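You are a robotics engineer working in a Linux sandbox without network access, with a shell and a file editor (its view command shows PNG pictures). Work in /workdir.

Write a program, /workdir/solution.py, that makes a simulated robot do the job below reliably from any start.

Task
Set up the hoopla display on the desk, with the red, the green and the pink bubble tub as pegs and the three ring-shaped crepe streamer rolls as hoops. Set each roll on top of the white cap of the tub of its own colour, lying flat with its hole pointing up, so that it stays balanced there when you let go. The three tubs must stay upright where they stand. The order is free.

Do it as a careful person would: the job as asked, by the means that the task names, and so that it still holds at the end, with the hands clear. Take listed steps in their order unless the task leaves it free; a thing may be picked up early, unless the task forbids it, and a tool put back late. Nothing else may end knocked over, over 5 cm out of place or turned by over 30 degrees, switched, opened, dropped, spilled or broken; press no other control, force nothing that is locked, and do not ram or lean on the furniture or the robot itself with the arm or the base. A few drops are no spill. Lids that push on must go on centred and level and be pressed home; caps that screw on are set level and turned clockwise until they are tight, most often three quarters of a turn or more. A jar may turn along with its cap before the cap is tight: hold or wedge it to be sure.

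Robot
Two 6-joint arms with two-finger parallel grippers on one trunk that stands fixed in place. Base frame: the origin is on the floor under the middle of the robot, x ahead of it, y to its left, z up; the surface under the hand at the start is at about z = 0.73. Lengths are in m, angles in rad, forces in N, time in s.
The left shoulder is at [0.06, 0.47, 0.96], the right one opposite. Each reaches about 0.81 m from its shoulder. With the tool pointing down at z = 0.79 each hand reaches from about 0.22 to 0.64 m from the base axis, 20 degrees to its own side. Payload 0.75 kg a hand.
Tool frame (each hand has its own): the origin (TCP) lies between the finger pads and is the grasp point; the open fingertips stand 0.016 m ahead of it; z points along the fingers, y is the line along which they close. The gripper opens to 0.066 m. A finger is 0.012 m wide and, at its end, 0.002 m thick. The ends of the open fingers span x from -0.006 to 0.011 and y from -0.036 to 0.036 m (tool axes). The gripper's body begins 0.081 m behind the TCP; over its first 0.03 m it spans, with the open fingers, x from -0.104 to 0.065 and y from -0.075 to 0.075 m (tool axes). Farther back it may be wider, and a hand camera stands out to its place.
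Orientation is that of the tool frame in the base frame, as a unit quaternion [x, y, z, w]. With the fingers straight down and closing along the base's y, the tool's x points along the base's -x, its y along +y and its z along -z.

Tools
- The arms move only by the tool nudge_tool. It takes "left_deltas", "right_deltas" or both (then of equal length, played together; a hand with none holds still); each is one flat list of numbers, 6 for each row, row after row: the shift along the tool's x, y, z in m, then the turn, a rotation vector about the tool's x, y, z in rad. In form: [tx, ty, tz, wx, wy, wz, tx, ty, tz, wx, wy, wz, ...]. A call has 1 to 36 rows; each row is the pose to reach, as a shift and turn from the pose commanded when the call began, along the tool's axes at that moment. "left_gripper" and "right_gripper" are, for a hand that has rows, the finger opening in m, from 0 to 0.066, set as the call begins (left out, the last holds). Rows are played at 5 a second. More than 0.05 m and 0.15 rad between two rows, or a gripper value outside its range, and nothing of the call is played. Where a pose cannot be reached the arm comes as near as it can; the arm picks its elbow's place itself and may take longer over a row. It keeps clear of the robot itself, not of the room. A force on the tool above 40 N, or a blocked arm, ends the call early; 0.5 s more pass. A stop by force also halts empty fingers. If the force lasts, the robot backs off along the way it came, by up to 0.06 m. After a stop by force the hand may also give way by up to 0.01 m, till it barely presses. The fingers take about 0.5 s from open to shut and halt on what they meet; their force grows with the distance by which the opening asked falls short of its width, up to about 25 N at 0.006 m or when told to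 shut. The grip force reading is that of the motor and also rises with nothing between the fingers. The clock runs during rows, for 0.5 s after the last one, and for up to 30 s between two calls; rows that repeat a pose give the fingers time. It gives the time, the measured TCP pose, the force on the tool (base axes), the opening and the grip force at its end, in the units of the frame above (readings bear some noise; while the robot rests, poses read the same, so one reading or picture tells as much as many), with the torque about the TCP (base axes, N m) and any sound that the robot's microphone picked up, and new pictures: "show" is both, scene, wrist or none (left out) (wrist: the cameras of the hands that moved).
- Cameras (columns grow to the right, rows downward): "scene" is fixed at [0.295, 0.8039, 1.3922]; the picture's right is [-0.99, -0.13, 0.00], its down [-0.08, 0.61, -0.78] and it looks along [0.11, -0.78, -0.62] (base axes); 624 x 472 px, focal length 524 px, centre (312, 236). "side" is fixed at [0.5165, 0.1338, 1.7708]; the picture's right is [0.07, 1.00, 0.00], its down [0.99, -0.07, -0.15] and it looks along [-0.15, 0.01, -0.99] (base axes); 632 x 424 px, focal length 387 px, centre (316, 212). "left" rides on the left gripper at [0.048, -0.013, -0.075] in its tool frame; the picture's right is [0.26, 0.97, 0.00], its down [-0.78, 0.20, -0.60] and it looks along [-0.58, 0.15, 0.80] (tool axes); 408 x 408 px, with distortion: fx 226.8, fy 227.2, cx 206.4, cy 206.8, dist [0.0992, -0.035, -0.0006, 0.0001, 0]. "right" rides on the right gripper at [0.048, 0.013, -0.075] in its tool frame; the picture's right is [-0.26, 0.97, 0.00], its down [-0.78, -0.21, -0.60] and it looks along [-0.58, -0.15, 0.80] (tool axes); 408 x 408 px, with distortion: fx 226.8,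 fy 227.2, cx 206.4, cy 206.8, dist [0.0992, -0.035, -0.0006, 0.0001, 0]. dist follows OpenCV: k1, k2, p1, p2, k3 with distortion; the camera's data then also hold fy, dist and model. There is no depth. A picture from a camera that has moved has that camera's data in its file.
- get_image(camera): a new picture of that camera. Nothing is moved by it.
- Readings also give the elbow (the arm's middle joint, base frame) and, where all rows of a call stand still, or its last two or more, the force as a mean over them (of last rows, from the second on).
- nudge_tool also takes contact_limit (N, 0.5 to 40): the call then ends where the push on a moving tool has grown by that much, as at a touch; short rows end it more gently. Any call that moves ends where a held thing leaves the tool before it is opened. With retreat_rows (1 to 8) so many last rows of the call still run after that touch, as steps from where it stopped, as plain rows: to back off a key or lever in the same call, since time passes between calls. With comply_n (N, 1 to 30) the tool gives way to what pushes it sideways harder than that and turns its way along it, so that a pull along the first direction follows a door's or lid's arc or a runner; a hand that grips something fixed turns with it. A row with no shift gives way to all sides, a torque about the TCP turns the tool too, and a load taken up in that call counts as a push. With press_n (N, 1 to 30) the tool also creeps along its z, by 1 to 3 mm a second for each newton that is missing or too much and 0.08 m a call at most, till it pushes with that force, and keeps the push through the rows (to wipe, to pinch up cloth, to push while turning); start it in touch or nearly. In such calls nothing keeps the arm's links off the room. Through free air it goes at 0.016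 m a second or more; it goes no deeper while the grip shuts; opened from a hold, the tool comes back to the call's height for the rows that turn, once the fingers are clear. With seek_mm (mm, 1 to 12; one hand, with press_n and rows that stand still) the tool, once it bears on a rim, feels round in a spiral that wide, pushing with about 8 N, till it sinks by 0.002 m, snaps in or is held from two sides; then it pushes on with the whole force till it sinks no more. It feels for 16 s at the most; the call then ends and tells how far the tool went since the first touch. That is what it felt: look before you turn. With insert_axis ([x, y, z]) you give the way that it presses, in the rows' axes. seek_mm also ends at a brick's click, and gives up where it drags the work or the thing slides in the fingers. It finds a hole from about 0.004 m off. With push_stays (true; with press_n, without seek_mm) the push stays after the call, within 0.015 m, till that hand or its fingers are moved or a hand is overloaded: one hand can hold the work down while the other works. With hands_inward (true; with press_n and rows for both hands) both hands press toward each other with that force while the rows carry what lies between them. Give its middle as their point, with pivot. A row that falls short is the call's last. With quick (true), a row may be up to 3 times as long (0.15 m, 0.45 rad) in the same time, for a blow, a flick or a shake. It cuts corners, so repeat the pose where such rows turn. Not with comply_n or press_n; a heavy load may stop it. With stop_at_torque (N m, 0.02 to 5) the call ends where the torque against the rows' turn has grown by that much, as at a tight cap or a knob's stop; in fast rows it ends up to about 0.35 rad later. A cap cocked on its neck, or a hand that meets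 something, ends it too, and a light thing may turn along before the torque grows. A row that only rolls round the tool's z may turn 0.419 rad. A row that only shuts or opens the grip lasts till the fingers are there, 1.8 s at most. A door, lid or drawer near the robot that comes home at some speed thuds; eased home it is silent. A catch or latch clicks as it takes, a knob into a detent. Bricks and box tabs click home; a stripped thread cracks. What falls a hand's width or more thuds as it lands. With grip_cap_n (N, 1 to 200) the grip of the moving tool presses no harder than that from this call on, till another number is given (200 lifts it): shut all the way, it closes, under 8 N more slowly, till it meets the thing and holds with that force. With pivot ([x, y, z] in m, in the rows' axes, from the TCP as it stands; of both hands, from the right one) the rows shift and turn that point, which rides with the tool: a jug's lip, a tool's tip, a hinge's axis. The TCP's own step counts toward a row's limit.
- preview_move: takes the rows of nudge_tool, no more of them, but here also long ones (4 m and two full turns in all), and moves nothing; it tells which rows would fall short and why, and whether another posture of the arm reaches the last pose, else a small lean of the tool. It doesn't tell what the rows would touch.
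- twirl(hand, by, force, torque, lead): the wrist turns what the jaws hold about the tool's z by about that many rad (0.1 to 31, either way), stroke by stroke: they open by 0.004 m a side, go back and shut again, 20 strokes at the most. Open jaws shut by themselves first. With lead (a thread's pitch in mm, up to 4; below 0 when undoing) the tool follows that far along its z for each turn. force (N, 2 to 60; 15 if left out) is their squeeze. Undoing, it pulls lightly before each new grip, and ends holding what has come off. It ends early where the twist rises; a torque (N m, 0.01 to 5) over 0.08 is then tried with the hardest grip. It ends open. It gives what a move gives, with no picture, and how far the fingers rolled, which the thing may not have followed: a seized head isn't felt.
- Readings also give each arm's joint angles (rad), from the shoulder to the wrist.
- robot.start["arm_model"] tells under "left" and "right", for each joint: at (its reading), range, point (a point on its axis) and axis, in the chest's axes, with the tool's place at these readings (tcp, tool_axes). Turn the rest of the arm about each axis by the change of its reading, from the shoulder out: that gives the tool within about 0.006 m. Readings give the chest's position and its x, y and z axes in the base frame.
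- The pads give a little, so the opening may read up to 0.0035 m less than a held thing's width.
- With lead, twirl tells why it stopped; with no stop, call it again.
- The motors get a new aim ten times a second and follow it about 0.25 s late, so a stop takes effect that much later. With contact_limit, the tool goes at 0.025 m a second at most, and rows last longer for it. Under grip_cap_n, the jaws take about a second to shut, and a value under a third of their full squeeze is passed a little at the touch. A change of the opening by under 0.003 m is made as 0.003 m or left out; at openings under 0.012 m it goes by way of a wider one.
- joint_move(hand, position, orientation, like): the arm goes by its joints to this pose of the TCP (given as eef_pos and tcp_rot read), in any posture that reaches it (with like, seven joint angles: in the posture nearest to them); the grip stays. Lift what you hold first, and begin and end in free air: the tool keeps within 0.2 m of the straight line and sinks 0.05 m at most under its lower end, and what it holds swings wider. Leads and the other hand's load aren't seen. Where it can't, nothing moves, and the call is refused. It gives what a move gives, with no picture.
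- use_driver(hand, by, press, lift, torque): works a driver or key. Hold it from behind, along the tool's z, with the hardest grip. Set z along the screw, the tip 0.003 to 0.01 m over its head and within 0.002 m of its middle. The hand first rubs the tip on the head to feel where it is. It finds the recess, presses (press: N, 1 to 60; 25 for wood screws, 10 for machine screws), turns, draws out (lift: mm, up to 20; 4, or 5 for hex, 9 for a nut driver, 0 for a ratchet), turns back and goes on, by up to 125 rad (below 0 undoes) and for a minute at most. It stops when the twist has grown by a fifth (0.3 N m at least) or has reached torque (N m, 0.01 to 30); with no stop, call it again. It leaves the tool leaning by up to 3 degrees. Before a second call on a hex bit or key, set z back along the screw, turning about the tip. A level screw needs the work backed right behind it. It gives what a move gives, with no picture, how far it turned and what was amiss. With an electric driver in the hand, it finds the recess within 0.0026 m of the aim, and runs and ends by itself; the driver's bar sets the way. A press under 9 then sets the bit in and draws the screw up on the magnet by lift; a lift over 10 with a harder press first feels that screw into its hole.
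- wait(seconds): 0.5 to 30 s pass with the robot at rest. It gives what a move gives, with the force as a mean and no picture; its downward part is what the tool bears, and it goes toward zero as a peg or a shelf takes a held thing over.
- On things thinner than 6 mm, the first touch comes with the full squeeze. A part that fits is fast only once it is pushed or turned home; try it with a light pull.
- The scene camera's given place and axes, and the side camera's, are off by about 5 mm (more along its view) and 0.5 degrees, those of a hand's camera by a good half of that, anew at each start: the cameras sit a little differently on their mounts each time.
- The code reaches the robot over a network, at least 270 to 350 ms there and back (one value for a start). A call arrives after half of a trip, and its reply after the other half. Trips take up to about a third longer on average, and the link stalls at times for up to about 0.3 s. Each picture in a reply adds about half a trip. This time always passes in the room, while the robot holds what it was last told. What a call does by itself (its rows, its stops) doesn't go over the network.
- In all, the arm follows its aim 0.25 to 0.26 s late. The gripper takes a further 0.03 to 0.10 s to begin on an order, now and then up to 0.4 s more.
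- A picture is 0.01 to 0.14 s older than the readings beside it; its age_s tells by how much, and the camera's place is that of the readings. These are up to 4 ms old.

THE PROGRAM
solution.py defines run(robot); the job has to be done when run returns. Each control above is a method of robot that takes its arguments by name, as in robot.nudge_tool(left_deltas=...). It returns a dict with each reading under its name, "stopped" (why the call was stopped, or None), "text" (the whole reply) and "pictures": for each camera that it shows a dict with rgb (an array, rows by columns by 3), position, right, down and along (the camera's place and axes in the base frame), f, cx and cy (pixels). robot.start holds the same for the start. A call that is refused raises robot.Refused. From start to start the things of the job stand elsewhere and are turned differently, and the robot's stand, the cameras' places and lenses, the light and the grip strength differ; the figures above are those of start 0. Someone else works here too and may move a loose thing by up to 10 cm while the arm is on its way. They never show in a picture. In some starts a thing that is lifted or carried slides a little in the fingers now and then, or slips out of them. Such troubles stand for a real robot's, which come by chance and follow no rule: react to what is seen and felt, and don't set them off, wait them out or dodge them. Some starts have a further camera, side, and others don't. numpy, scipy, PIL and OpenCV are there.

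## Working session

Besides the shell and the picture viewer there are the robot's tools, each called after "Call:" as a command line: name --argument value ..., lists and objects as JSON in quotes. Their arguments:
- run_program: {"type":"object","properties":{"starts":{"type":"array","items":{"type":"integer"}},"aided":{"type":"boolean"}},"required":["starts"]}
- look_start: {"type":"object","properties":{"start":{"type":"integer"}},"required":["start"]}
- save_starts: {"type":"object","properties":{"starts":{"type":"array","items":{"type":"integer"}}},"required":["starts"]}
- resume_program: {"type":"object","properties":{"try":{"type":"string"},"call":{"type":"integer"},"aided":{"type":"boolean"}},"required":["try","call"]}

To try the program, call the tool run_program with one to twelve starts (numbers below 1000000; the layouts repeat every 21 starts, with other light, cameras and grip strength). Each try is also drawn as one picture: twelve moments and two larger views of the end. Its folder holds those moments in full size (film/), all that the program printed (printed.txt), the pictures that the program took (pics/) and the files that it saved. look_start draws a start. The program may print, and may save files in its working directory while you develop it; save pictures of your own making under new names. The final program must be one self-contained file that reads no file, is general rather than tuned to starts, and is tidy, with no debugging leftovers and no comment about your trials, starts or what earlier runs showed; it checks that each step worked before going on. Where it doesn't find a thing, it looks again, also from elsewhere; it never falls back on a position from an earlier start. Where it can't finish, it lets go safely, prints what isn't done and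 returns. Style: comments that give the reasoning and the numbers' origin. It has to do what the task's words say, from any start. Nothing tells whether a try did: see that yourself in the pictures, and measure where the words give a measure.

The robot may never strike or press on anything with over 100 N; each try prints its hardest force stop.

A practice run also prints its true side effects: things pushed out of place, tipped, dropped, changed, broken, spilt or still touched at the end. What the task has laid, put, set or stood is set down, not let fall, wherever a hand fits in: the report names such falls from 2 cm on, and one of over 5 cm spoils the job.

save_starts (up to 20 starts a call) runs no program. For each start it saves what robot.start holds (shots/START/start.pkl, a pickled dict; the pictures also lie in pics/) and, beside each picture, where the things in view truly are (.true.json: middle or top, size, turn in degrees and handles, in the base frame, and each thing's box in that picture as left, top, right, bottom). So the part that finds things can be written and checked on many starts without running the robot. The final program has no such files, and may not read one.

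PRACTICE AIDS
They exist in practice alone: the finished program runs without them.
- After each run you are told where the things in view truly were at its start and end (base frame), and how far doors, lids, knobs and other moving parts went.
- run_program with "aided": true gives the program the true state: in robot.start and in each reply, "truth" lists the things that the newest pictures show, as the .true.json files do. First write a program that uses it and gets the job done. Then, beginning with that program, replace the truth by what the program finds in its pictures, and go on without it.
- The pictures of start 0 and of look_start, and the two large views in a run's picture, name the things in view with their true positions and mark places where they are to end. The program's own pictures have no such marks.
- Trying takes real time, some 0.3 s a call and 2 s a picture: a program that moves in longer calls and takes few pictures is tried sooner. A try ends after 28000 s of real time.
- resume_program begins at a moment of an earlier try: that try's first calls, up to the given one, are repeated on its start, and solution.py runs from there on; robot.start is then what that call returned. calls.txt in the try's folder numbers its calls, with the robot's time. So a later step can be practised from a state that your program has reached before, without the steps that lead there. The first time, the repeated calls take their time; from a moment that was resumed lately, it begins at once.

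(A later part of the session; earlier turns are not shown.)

View /workdir/m_scene0.png

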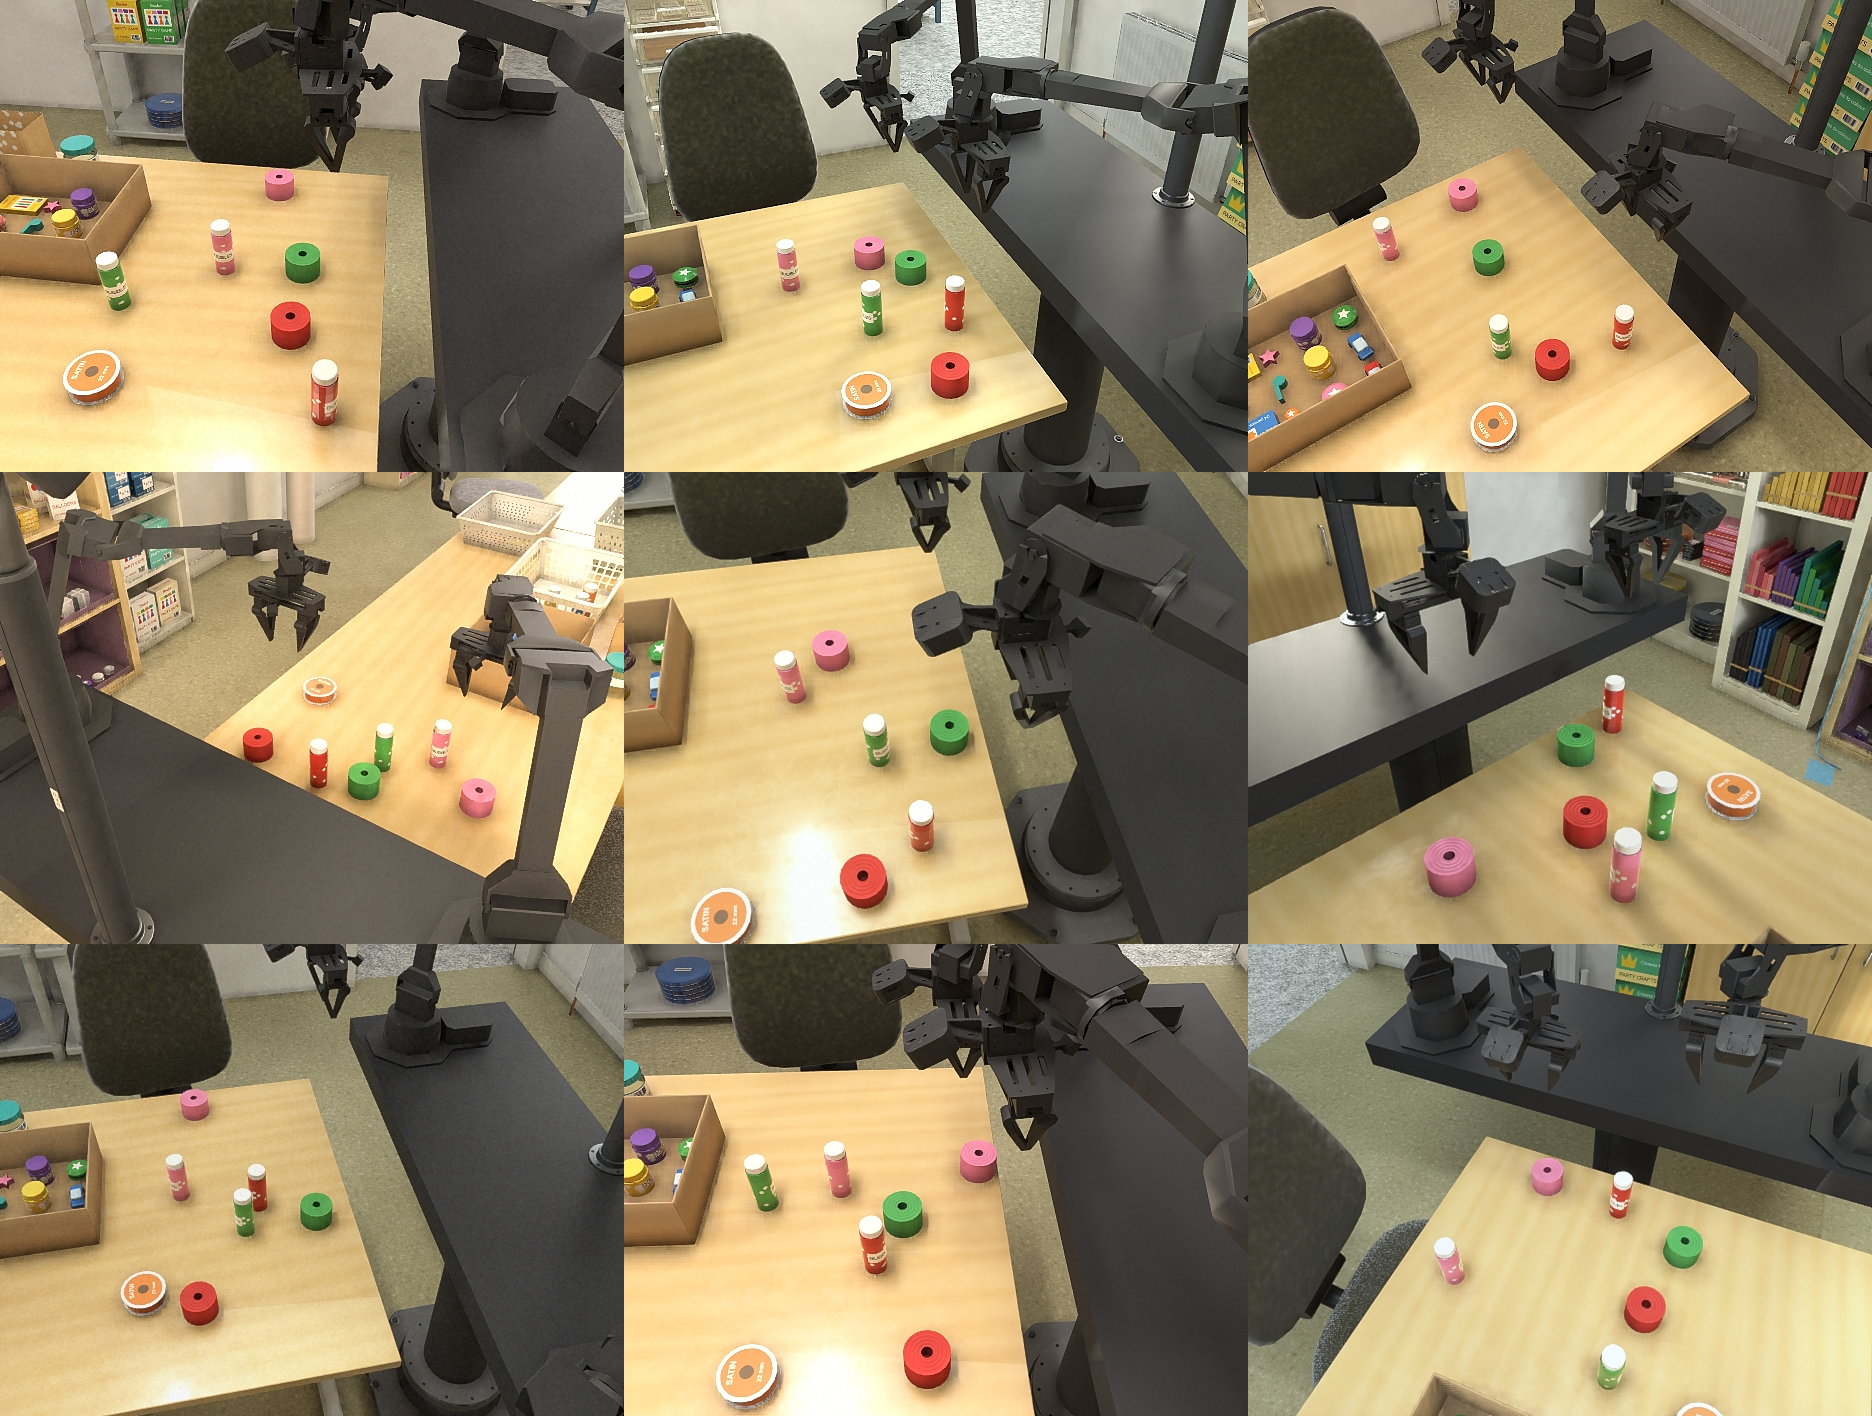

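View /workdir/m_scene1.png

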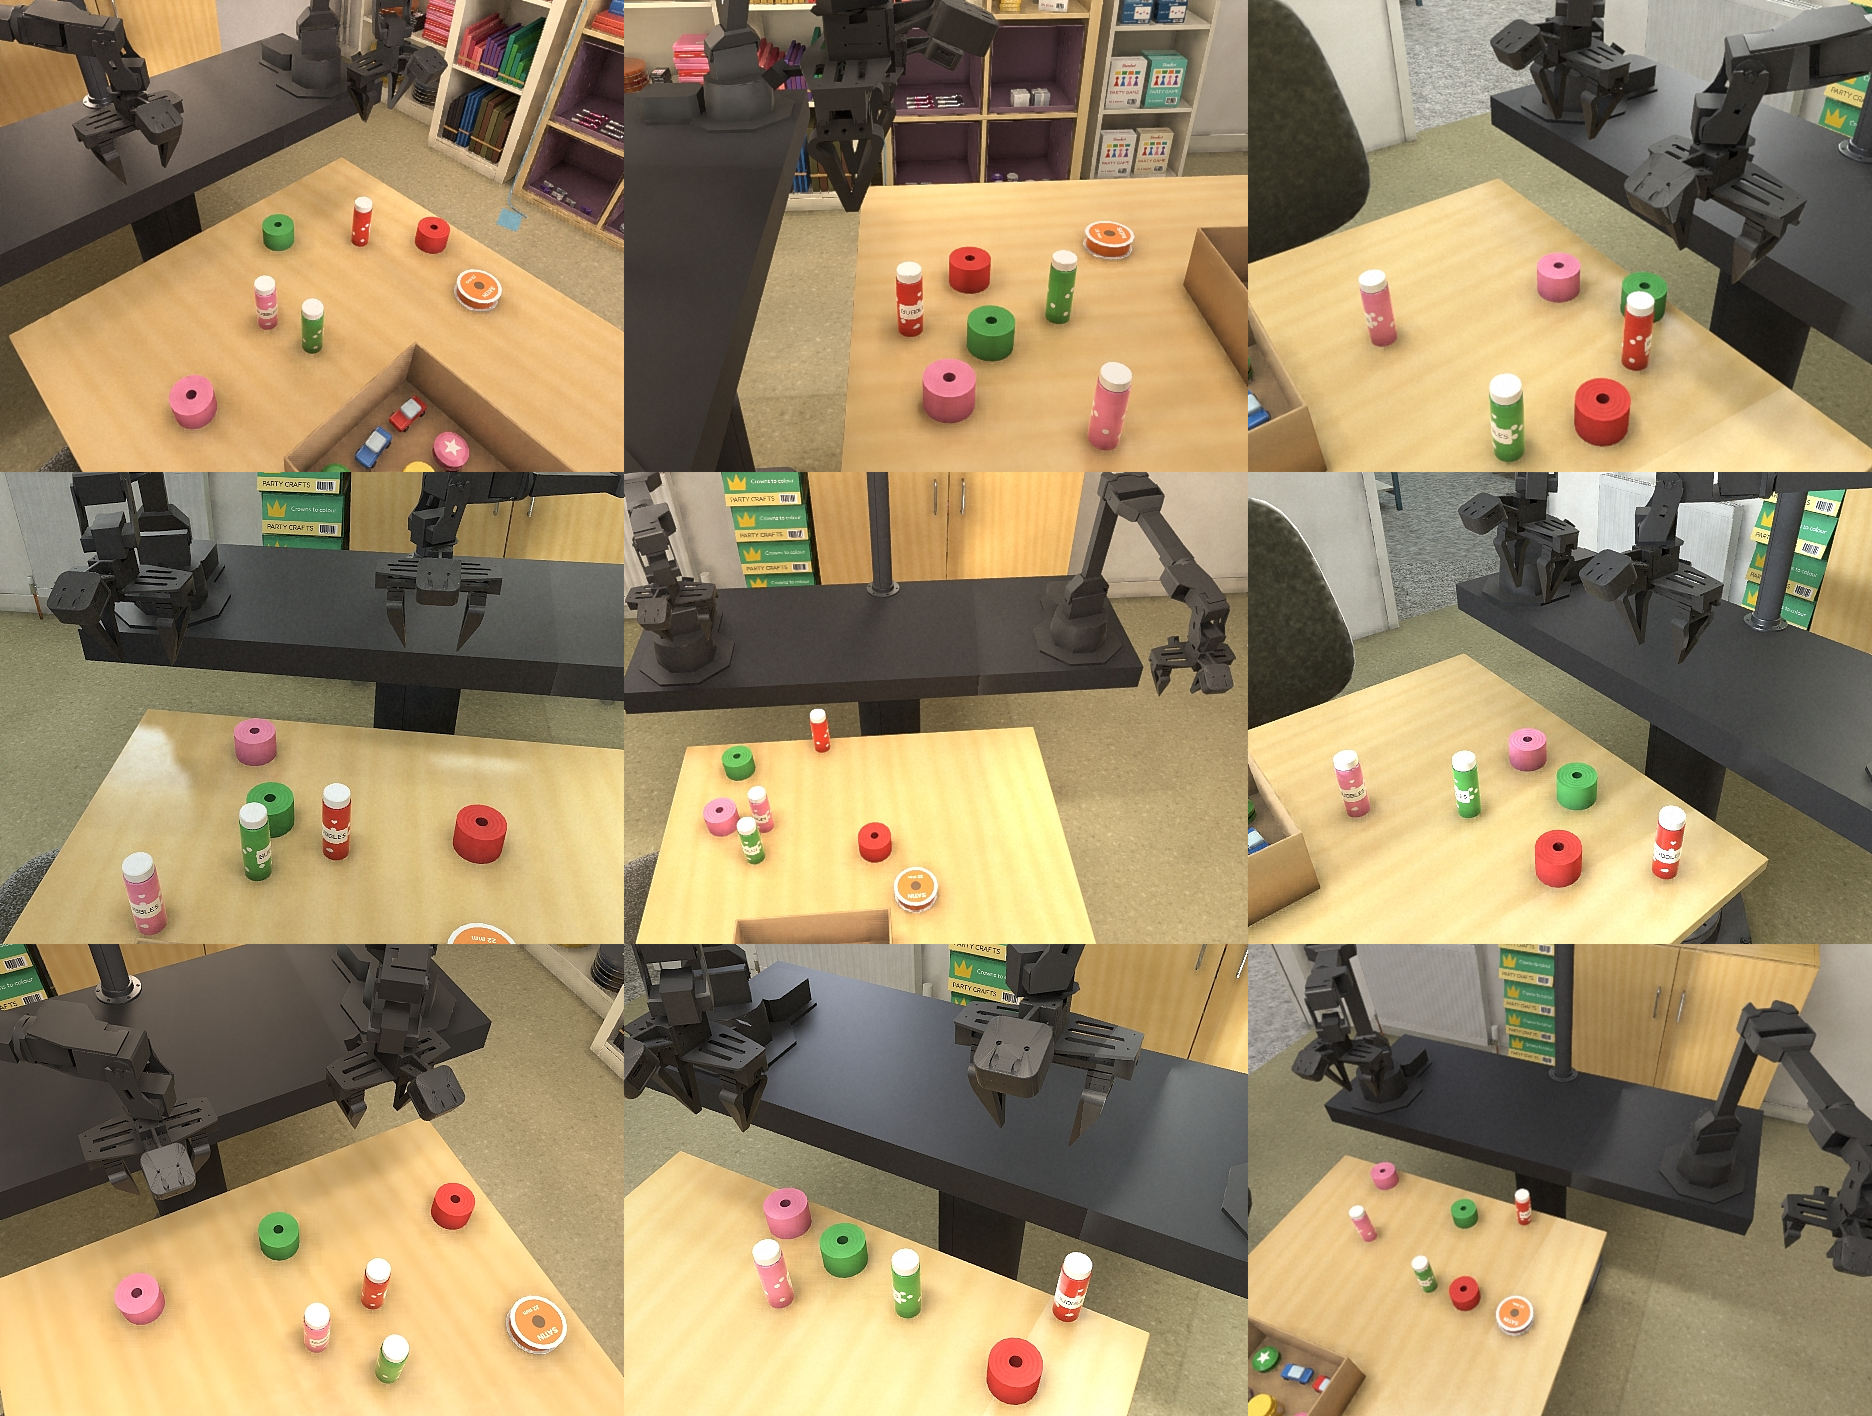

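```bash
cd /workdir; python3 -c "
from PIL import Image
im=Image.new('RGB',(632*3,424*3))
for i,s in enumerate([1,3,6,8,12,13,16,17,20]):
    im.paste(Image.open(f'shots/{s}/pics/000_side.png').resize((632,424)),((i%3)*632,(i//3)*424))
im.save('m_side.png')
im=Image.new('RGB',(816*2,816))
im.paste(Image.open('shots/1/pics/000_left.png').resize((816,816),Image.LANCZOS),(0,0))
im.paste(Image.open('shots/12/pics/000_right.png').resize((816,816),Image.LANCZOS),(816,0))
im.save('m_w.png')
import pickle
for s in range(21):
    d=pickle.load(open(f'shots/{s}/start.pkl','rb'))
    p=d['pictures']['side']; print(s,p['position'],p['along'],p['f'],p['rgb'].shape, d['left_tcp_rot'],d['right_tcp_rot'])
"
```

```text
0 [0.5165 0.1338 1.7708] [-0.1517  0.0113 -0.9884] 387.2 (424, 632, 3) [0.0, 1.0, 0.003, -0.003] [-0.001, 1.0, -0.005, -0.004]
1 [0.5567 0.2696 1.6616] [-0.2245 -0.3259 -0.9184] 569.9 (424, 632, 3) [0.001, 1.0, 0.004, -0.003] [-0.001, 1.0, -0.004, -0.004]
2 [ 0.6112 -0.1541  1.7738] [-0.249   0.0613 -0.9666] 417.9 (424, 632, 3) [0.0, 1.0, 0.005, -0.005] [-0.001, 1.0, -0.002, -0.004]
3 [ 0.2059 -0.0465  1.737 ] [ 0.0628  0.0428 -0.9971] 582.5 (424, 632, 3) [0.001, 1.0, 0.005, -0.004] [-0.001, 1.0, -0.003, -0.004]
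4 [0.3748 0.2032 2.0703] [-0.0037 -0.1488 -0.9889] 582.5 (424, 632, 3) [0.001, 1.0, 0.004, -0.003] [-0.001, 1.0, -0.003, -0.004]
5 [ 0.2842 -0.1491  1.7142] [ 0.0526  0.237  -0.9701] 555.4 (424, 632, 3) [0.0, 1.0, 0.004, -0.003] [0.0, 1.0, -0.005, -0.003]
6 [0.5895 0.2141 1.9849] [-0.1332 -0.2631 -0.9555] 582.5 (424, 632, 3) [0.0, 1.0, -0.009, -0.015] [0.0, 1.0, -0.003, -0.003]
7 [ 0.6281 -0.2071  1.6586] [-0.2571  0.2112 -0.943 ] 513.5 (424, 632, 3) [0.001, 1.0, 0.005, -0.004] [0.0, 1.0, -0.004, -0.003]
8 [ 0.5561 -0.2513  2.0212] [-0.123   0.2459 -0.9615] 582.5 (424, 632, 3) [0.001, 1.0, 0.005, -0.003] [-0.001, 1.0, -0.005, -0.004]
9 [0.4512 0.0308 1.7924] [-0.0451 -0.0184 -0.9988] 454.4 (424, 632, 3) [0.001, 1.0, 0.002, -0.006] [-0.001, 1.0, -0.005, -0.003]
10 [ 0.617  -0.2751  1.6597] [-0.2415  0.221  -0.9449] 432.5 (424, 632, 3) [0.0, 1.0, 0.005, -0.004] [-0.002, 1.0, -0.003, -0.004]
11 [0.6502 0.0174 1.6756] [-0.3529 -0.1213 -0.9278] 479.1 (424, 632, 3) [0.001, 1.0, 0.005, -0.005] [-0.001, 1.0, -0.005, -0.005]
12 [0.4552 0.0029 1.7124] [ 0.0031 -0.1802 -0.9836] 536.1 (424, 632, 3) [0.001, 1.0, 0.007, -0.003] [0.0, 1.0, -0.003, -0.005]
13 [0.1081 0.1129 1.8843] [ 0.2687 -0.0445 -0.9622] 485.4 (424, 632, 3) [0.0, 1.0, -0.003, -0.018] [-0.002, 1.0, -0.002, -0.003]
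14 [0.4841 0.2196 2.0761] [-0.0797 -0.1569 -0.9844] 582.5 (424, 632, 3) [0.001, 1.0, 0.005, -0.004] [0.0, 1.0, -0.006, -0.003]
15 [ 0.9052 -0.1876  2.3441] [-0.3373  0.204  -0.919 ] 582.5 (424, 632, 3) [0.0, 1.0, 0.003, -0.005] [-0.001, 1.0, -0.006, -0.004]
16 [-0.0275 -0.04    1.6575] [ 0.3334  0.127  -0.9342] 582.5 (424, 632, 3) [0.001, 1.0, 0.005, -0.003] [0.0, 1.0, -0.003, -0.003]
17 [0.0963 0.1686 1.8886] [ 0.2382  0.0179 -0.971 ] 458.6 (424, 632, 3) [-0.001, 1.0, -0.009, -0.016] [0.0, 1.0, -0.003, -0.004]
18 [0.6129 0.2339 1.6997] [-0.2155 -0.2335 -0.9482] 447.3 (424, 632, 3) [0.001, 1.0, 0.003, -0.004] [-0.001, 1.0, -0.004, -0.004]
19 [0.5717 0.1061 1.7334] [-0.216  -0.2488 -0.9442] 496.0 (424, 632, 3) [0.001, 1.0, 0.006, -0.004] [-0.001, 1.0, -0.001, -0.005]
20 [ 0.4585 -0.1471  1.7295] [-0.1089 -0.0395 -0.9933] 437.5 (424, 632, 3) [0.002, 1.0, 0.007, -0.004] [-0.001, 1.0, -0.003, -0.005]
```

View /workdir/m_side.png

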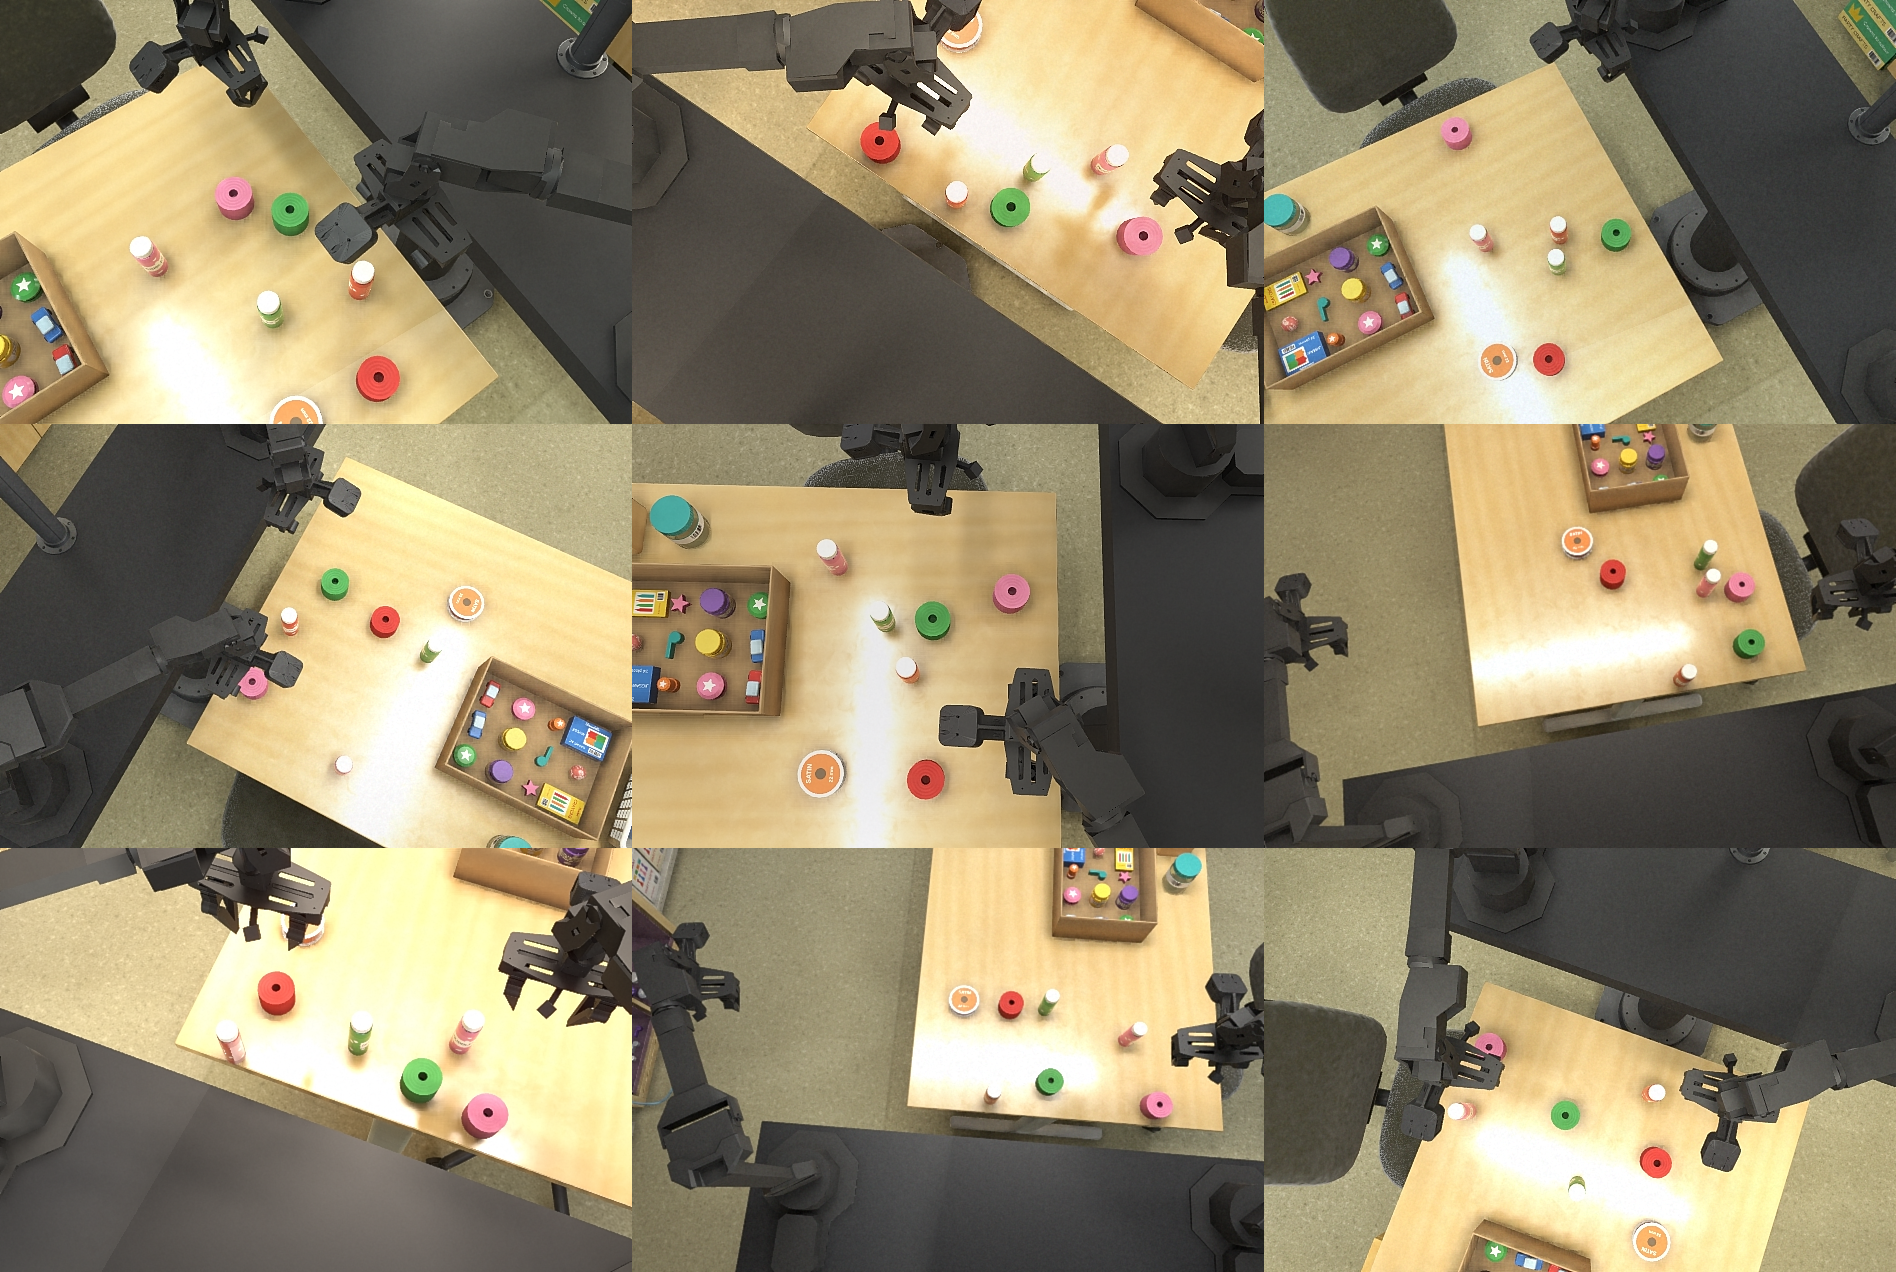

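View /workdir/m_w.png

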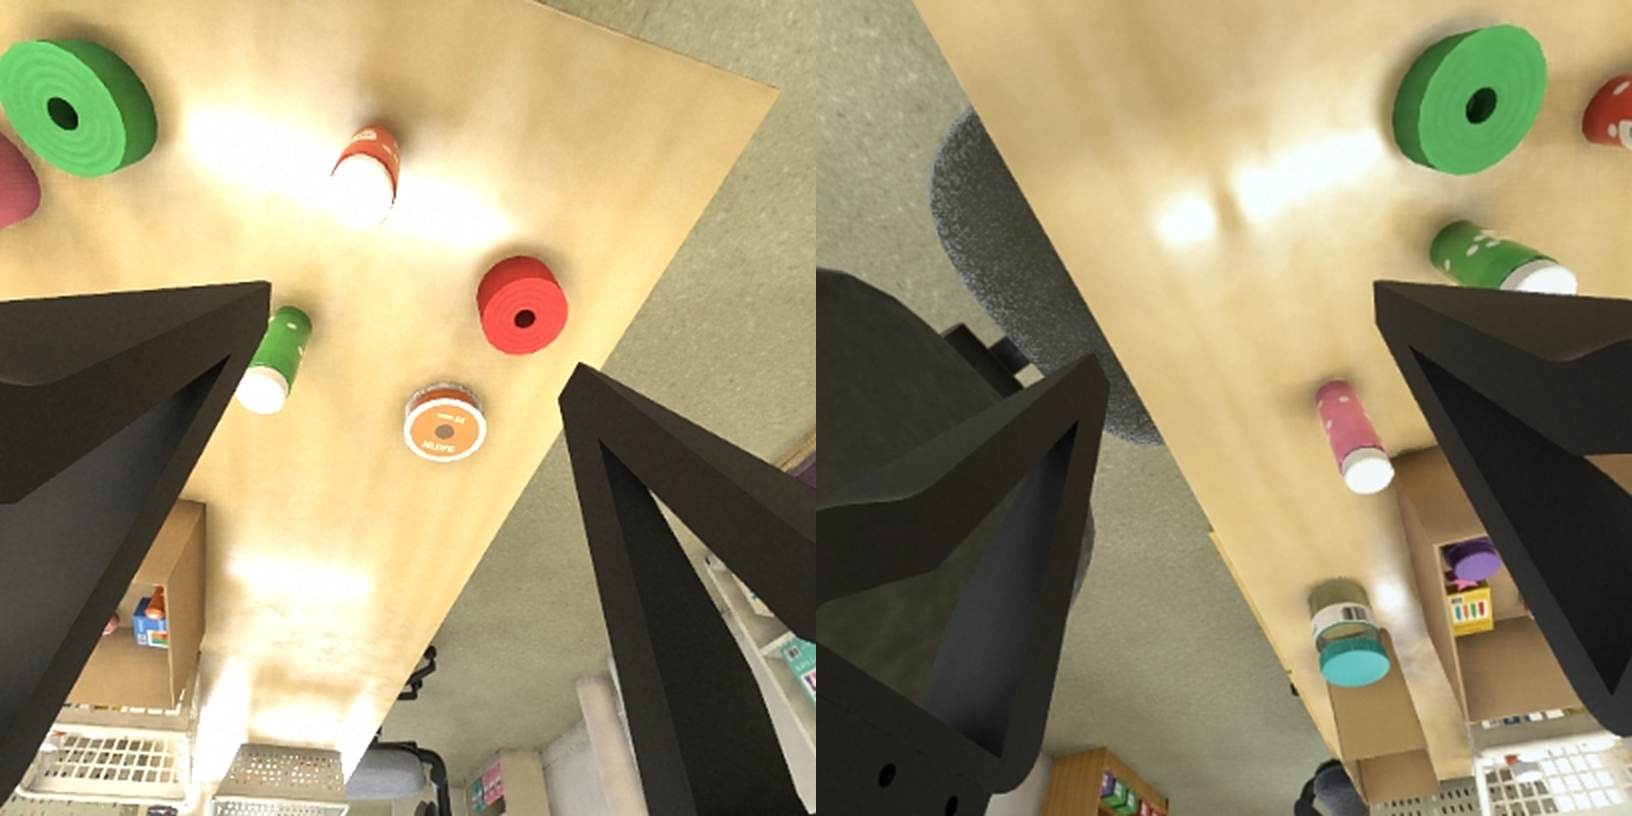

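```bash
cd /workdir; mkdir -p dev; cat > dev/reach.py <<'E'
import pickle,json,glob,numpy as np
from PIL import Image
import cv2
def truth(s):
    d=pickle.load(open(f'/workdir/shots/{s}/start.pkl','rb'))
    out={}
    p=d['pictures']['scene']; rgb=p['rgb']
    for t in json.load(open(f'/workdir/shots/{s}/pics/000_scene.true.json'))['things']:
        if t['name'] not in('bubble tub','crepe streamer roll'): continue
        l,tp,r,b=t['box']
        hsv=cv2.cvtColor(rgb[tp:b,l:r],cv2.COLOR_RGB2HSV).reshape(-1,3).astype(int)
        g=((hsv[:,0]>40)&(hsv[:,0]<80)&(hsv[:,1]>80)).sum()
        rd=(((hsv[:,0]<6)|(hsv[:,0]>174))&(hsv[:,1]>170)).sum()
        pk=((hsv[:,0]>160)&(hsv[:,1]>60)&(hsv[:,1]<=170)).sum()
        c=['green','red','pink'][int(np.argmax([g,rd,pk]))]
        k=('tub' if 'tub' in t['name'] else 'roll',c)
        assert k not in out,(s,k)
        out[k]=np.array(t['centre'][:2])
    return d,out
if __name__=='__main__':
  for s in range(21):
    d,o=truth(s)
    line=f'{s:2d} '
    for c in('red','green','pink'):
        ds=[np.linalg.norm(o[k,c]-np.array([.06,y])) for y in(.47,-.47) for k in('roll','tub')]
        line+=f' {c}: L {ds[0]:.2f} {ds[1]:.2f} R {ds[2]:.2f} {ds[3]:.2f} |'
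    P=list(o.values())
    m=min(np.linalg.norm(a-b) for i,a in enumerate(P) for b in P[:i])
    print(line,'min gap',round(m,3))
  d,o=truth(0)
  for h in('left','right'):
    m=d['arm_model'][h];P=np.array(m['point'])
    print(np.linalg.norm(P[3]-P[1]),np.linalg.norm(P[5]-P[3]),np.linalg.norm(np.array(m['tcp'])-P[5]))
E
python3 dev/reach.py
```

```text
 0  red: L 0.41 0.28 R 0.79 0.90 | green: L 0.51 0.69 R 0.66 0.94 | pink: L 0.76 0.61 R 0.53 0.75 | min gap 0.144
 1  red: L 0.43 0.47 R 0.78 0.63 | green: L 0.63 0.60 R 0.50 0.68 | pink: L 0.73 0.82 R 0.49 0.64 | min gap 0.103
 2  red: L 0.60 0.48 R 0.72 0.67 | green: L 0.79 0.69 R 0.52 0.71 | pink: L 0.93 1.00 R 0.41 0.61 | min gap 0.1
 3  red: L 0.40 0.53 R 0.67 0.52 | green: L 0.62 0.66 R 0.47 0.52 | pink: L 0.84 0.77 R 0.39 0.51 | min gap 0.078
 4  red: L 0.53 0.48 R 0.83 0.74 | green: L 0.56 0.62 R 0.55 0.64 | pink: L 0.84 0.82 R 0.54 0.64 | min gap 0.104
 5  red: L 0.63 0.36 R 0.62 0.73 | green: L 0.45 0.62 R 0.64 0.73 | pink: L 0.75 0.73 R 0.44 0.67 | min gap 0.104
 6  red: L 0.66 0.72 R 0.82 0.56 | green: L 0.61 0.69 R 0.53 0.62 | pink: L 1.05 0.86 R 0.53 0.65 | min gap 0.069
 7  red: L 0.42 0.60 R 0.75 0.64 | green: L 0.63 0.82 R 0.55 0.70 | pink: L 0.67 0.76 R 0.38 0.58 | min gap 0.093
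 8  red: L 0.55 0.49 R 0.79 0.61 | green: L 0.42 0.66 R 0.75 0.85 | pink: L 0.62 0.81 R 0.47 0.60 | min gap 0.122
 9  red: L 0.55 0.51 R 0.94 0.80 | green: L 0.50 0.75 R 0.63 0.70 | pink: L 0.88 0.71 R 0.56 0.61 | min gap 0.091
10  red: L 0.62 0.65 R 0.64 0.49 | green: L 0.74 0.77 R 0.54 0.66 | pink: L 0.80 0.94 R 0.43 0.57 | min gap 0.114
11  red: L 0.55 0.52 R 0.71 0.61 | green: L 0.54 0.65 R 0.51 0.75 | pink: L 0.67 0.86 R 0.46 0.63 | min gap 0.106
12  red: L 0.58 0.74 R 0.70 0.59 | green: L 0.79 0.84 R 0.50 0.58 | pink: L 0.77 0.98 R 0.36 0.63 | min gap 0.088
13  red: L 0.72 0.67 R 0.66 0.38 | green: L 0.85 0.90 R 0.30 0.54 | pink: L 0.92 0.85 R 0.44 0.48 | min gap 0.074
14  red: L 0.53 0.39 R 0.76 0.79 | green: L 0.51 0.67 R 0.62 0.65 | pink: L 0.62 0.84 R 0.52 0.68 | min gap 0.124
15  red: L 0.41 0.56 R 0.92 0.79 | green: L 0.50 0.66 R 0.64 0.83 | pink: L 0.70 0.64 R 0.46 0.73 | min gap 0.107
16  red: L 0.43 0.32 R 0.75 0.73 | green: L 0.61 0.53 R 0.47 0.59 | pink: L 0.71 0.70 R 0.37 0.50 | min gap 0.104
17  red: L 0.64 0.46 R 0.69 0.59 | green: L 0.61 0.71 R 0.49 0.63 | pink: L 0.84 0.84 R 0.27 0.46 | min gap 0.093
18  red: L 0.53 0.50 R 0.93 0.82 | green: L 0.58 0.69 R 0.67 0.85 | pink: L 0.78 0.83 R 0.38 0.58 | min gap 0.114
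19  red: L 0.61 0.49 R 0.65 0.61 | green: L 0.74 0.84 R 0.45 0.64 | pink: L 0.86 0.99 R 0.54 0.63 | min gap 0.109
20  red: L 0.62 0.58 R 0.68 0.55 | green: L 0.77 0.80 R 0.51 0.67 | pink: L 0.92 0.99 R 0.35 0.49 | min gap 0.149
0.3058832620461604 0.29999523329546424 0.19980913392535385
0.30579120327439113 0.3000873206251807 0.19971887742524488
```

```bash
cd /workdir; cat > dev/explib.py <<'E'
import numpy as np, pickle
from scipy.spatial.transform import Rotation as Rot
np.set_printoptions(precision=4,suppress=True,linewidth=200)
SH={'left':np.array([.06,.47,.96]),'right':np.array([.06,-.47,.96])}
def frame(yaw,pitch):
    r=np.array([np.cos(yaw),np.sin(yaw),0]);up=np.array([0,0,1.])
    z=np.sin(pitch)*r-np.cos(pitch)*up; x=-np.cos(pitch)*r-np.sin(pitch)*up
    return np.column_stack([x,np.cross(z,x),z])
class Dev:
    def __init__(s,robot):
        s.r=robot;s.last=robot.start;s.log=[('start',robot.start)]
    def pose(s,h):
        return np.array(s.last[h+'_eef_pos']),Rot.from_quat(s.last[h+'_tcp_rot']).as_matrix()
    def nudge(s,h,rows,tag='',grip=None,show='none',**kw):
        a={h+'_deltas':[float(v) for r in rows for v in r]}
        if grip is not None:a[h+'_gripper']=grip
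        if show!='none':a['show']=show
        p0,R0=s.pose(h)
        s.last=s.r.nudge_tool(**a,**kw);s.log.append((tag,s.last))
        p,R=s.pose(h)
        print(f"{len(s.log)-1:3d} {tag:10s} t={s.last['time']:.1f} cmd",np.array(rows[-1])*1000,'got',R0.T@(p-p0)*1000,Rot.from_matrix(R0.T@R).as_rotvec()*1000,'p',p,'F',s.last[h+'_wrist_force'],'op',s.last[h+'_opening'],s.last[h+'_grasp_force'],s.last['stopped'])
        return s.last
    def go(s,h,p,R,step=.03,hold=1,**kw):
        p0,R0=s.pose(h)
        d=np.r_[R0.T@(p-p0),Rot.from_matrix(R0.T@R).as_rotvec()]
        n=max(1,int(np.ceil(max(np.linalg.norm(d[:3])/step,np.linalg.norm(d[3:])/.12))))
        return s.nudge(h,[d*(i+1)/n for i in range(n)]+[d]*hold,**kw)
    def save(s):
        pickle.dump(s.log,open('log.pkl','wb'))
E
cat dev/explib.py > solution.py; cat >> solution.py <<'E'
def run(robot):
    D=Dev(robot)
    try: body(D,robot)
    finally: D.save()
def body(D,robot):
    h='left'
    print(robot.start['truth'])
    roll=np.array([.398,.245,.764])
    v=roll-SH[h];yaw=np.arctan2(v[1],v[0])
    R=frame(yaw,np.radians(0))
    D.go(h,roll+[0,0,.15],R,tag='hover',show='both')
    print(D.last['text'])
    D.go(h,roll+[0,0,.08],R,tag='hover2',show='wrist')
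    D.go(h,roll+[0,0,.05],R,tag='hover3',show='wrist')
    for ax in (1,0):
      for d in (1,1,1,1,2,2,-1,-1,-1,-1,-2,-2,-2,-2,4):
        r=np.zeros(6);r[ax]=d/1000
        D.nudge(h,[r,r],tag='small',show='wrist' if d in(4,) else 'none')
    D.nudge(h,[np.zeros(6)]*3,grip=0.03,tag='g30',show='wrist')
    D.nudge(h,[np.zeros(6)]*3,grip=0.0,tag='g0',show='wrist')
    D.nudge(h,[np.zeros(6)]*3,grip=0.066,tag='g66',show='wrist')
    R=frame(yaw,np.radians(30))
    D.go(h,roll+[0,0,.13],R,tag='p30hi',show='wrist')
    D.go(h,roll-R[:,2]*.09,R,tag='p30',show='wrist')
    D.go(h,roll-R[:,2]*.06,R,tag='p30b',show='both')
    D.go(h,roll+[0,0,.2],R,tag='up',show='wrist')
    tub=np.array([.701,.217,.87])
    v=tub-SH[h];yaw=np.arctan2(v[1],v[0])
    R=frame(yaw,np.radians(35))
    p0,R0=D.pose(h)
    d=np.r_[R0.T@(tub+[0,0,.1]-p0),Rot.from_matrix(R0.T@R).as_rotvec()]
    print(robot.preview_move(left_deltas=list(map(float,d))))
    D.go(h,tub+[0,0,.05]-R[:,2]*.08,R,tag='tub',show='wrist')
    D.go(h,tub+[0,0,.015],R,tag='tub2',show='both')
    for ax in (1,0,2):
      for d in (1,1,2,2,-1,-1,-2,-2,-2,-2,4):
        r=np.zeros(6);r[ax]=d/1000
        D.nudge(h,[r,r],tag='small',show='wrist' if d in(4,) else 'none')
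    r=robot.get_image(camera='scene');print({k:v for k,v in r.items() if k!='pictures'})
E
```

```text
(no output)
```

Call:
run_program --starts '[0]' --aided true

```text
start 0: the program ran to its end; ended at 104 s after 77 calls; force stops 0; side effects: none; picture: runs/003_start0/film.png
truly, at the start (base frame, m): crepe streamer roll middle [0.398, 0.245, 0.752], turned 22.0 degrees; bubble tub middle [0.328, 0.385, 0.782], turned -93.0 degrees; crepe streamer roll middle [0.401, 0.093, 0.752], turned 45.0 degrees; bubble tub middle [0.701, 0.217, 0.782], turned -141.0 degrees; crepe streamer roll middle [0.49, -0.157, 0.752], turned -45.0 degrees; bubble tub middle [0.544, 0.106, 0.782], turned -176.0 degrees
truly, at the end (base frame, m): crepe streamer roll middle [0.346, 0.218, 0.752], turned 25.0 degrees; bubble tub middle [0.328, 0.385, 0.782], turned -93.0 degrees; crepe streamer roll middle [0.401, 0.093, 0.752], turned 45.0 degrees; bubble tub middle [0.701, 0.217, 0.782], turned -141.0 degrees; crepe streamer roll middle [0.49, -0.157, 0.752], turned -45.0 degrees; bubble tub middle [0.544, 0.106, 0.782], turned -176.0 degrees; toy car middle [0.8, 0.13, 0.746], turned -92.0 degrees; ribbon spool middle [0.67, 0.376, 0.743], turned -90.0 degrees; toy car middle [0.8, 0.055, 0.746], turned -83.0 degrees; yoyo middle [0.876, 0.13, 0.747], turned -84.0 degrees; dough pot middle [0.876, 0.055, 0.759], turned -88.0 degrees; yoyo middle [0.8, -0.02, 0.747], turned -96.0 degrees; toy stamper middle [0.952, 0.13, 0.752], turned -86.0 degrees; filler tray middle [0.915, 0.055, 0.782], turned -90.0 degrees; dough pot middle [0.876, -0.02, 0.759], turned -93.0 degrees; whistle middle [0.952, 0.057, 0.743], turned -93.0 degrees
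None
 75 small      t=103.3 cmd [0. 0. 4. 0. 0. 0.] got [-4.4368  0.0112 -2.7303] [  0.3402 -10.8994   0.6544] p [0.7013 0.218  0.866 ] F [-12.7, 5.3, -3.9] op 0.0659 0.1 None
{'stopped': None, 'text': 'taken', 'taken': '', 'truth': [{'name': 'crepe streamer roll', 'centre': [0.346, 0.218, 0.752], 'size': [0.064, 0.061, 0.044], 'yaw': 25.0, 'tilt': 0, 'foot_top_z': [0.73, 0.774]}, {'name': 'bubble tub', 'centre': [0.328, 0.385, 0.782], 'size': [0.036, 0.034, 0.105], 'yaw': -93.0, 'tilt': 0, 'foot_top_z': [0.73, 0.835]}, {'name': 'crepe streamer roll', 'centre': [0.401, 0.093, 0.752], 'size': [0.064, 0.061, 0.044], 'yaw': 45.0, 'tilt': 0, 'foot_top_z': [0.73, 0.774]}, {'name': 'bubble tub', 'centre': [0.701, 0.217, 0.782], 'size': [0.036, 0.034, 0.105], 'yaw': -141.0, 'tilt': 0, 'foot_top_z': [0.73, 0.835]}, {'name': 'crepe streamer roll', 'centre': [0.49, -0.157, 0.752], 'size': [0.064, 0.061, 0.044], 'yaw': -45.0, 'tilt': 0, 'foot_top_z': [0.73, 0.774]}, {'name': 'bubble tub', 'centre': [0.544, 0.106, 0.782], 'size': [0.036, 0.034, 0.105], 'yaw': -176.0, 'tilt': 0, 'foot_top_z': [0.73, 0.835]}, {'name': 'toy car', 'centre': [0.8, 0.13, 0.746], 'size': [0.06, 0.03, 0.025], 'yaw': -92.0, 'tilt': 0, 'foot_top_z': [0.734, 0.759]}, {'name': 'ribbon spool', 'centre': [0.67, 0.376, 0.743], 'size': [0.08, 0.08, 0.026], 'yaw': -90.0, 'tilt': 0, 'foot_top_z': [0.73, 0.756]}, {'name': 'toy car', 'centre': [0.8, 0.055, 0.746], 'size': [0.06, 0.03, 0.025], 'yaw': -83.0, 'tilt': 0, 'foot_top_z': [0.734, 0.759]}, {'name': 'yoyo', 'centre': [0.876, 0.13, 0.747], 'size': [0.046, 0.044, 0.026], 'yaw': -84.0, 'tilt': 0, 'foot_top_z': [0.734, 0.76]}, {'name': 'dough pot', 'centre': [0.876, 0.055, 0.759], 'size': [0.048, 0.046, 0.05], 'yaw': -88.0, 'tilt': 0, 'foot_top_z': [0.734, 0.784]},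 {'name': 'yoyo', 'centre': [0.8, -0.02, 0.747], 'size': [0.046, 0.044, 0.026], 'yaw': -96.0, 'tilt': 0, 'foot_top_z': [0.734, 0.76]}, {'name': 'toy stamper', 'centre': [0.952, 0.13, 0.752], 'size': [0.026, 0.026, 0.037], 'yaw': -86.0, 'tilt': 0, 'foot_top_z': [0.734, 0.771]}, {'name': 'filler tray', 'centre': [0.915, 0.055, 0.782], 'size': [0.25, 0.32, 0.105], 'yaw': -90.0, 'tilt': 0, 'foot_top_z': [0.73, 0.835]}, {'name': 'dough pot', 'centre': [0.876, -0.02, 0.759], 'size': [0.048, 0.046, 0.05], 'yaw': -93.0, 'tilt': 0, 'foot_top_z': [0.734, 0.784]}, {'name': 'whistle', 'centre': [0.952, 0.057, 0.743], 'size': [0.05, 0.022, 0.018], 'yaw': -93.0, 'tilt': 0, 'foot_top_z': [0.734, 0.752]}]}
```

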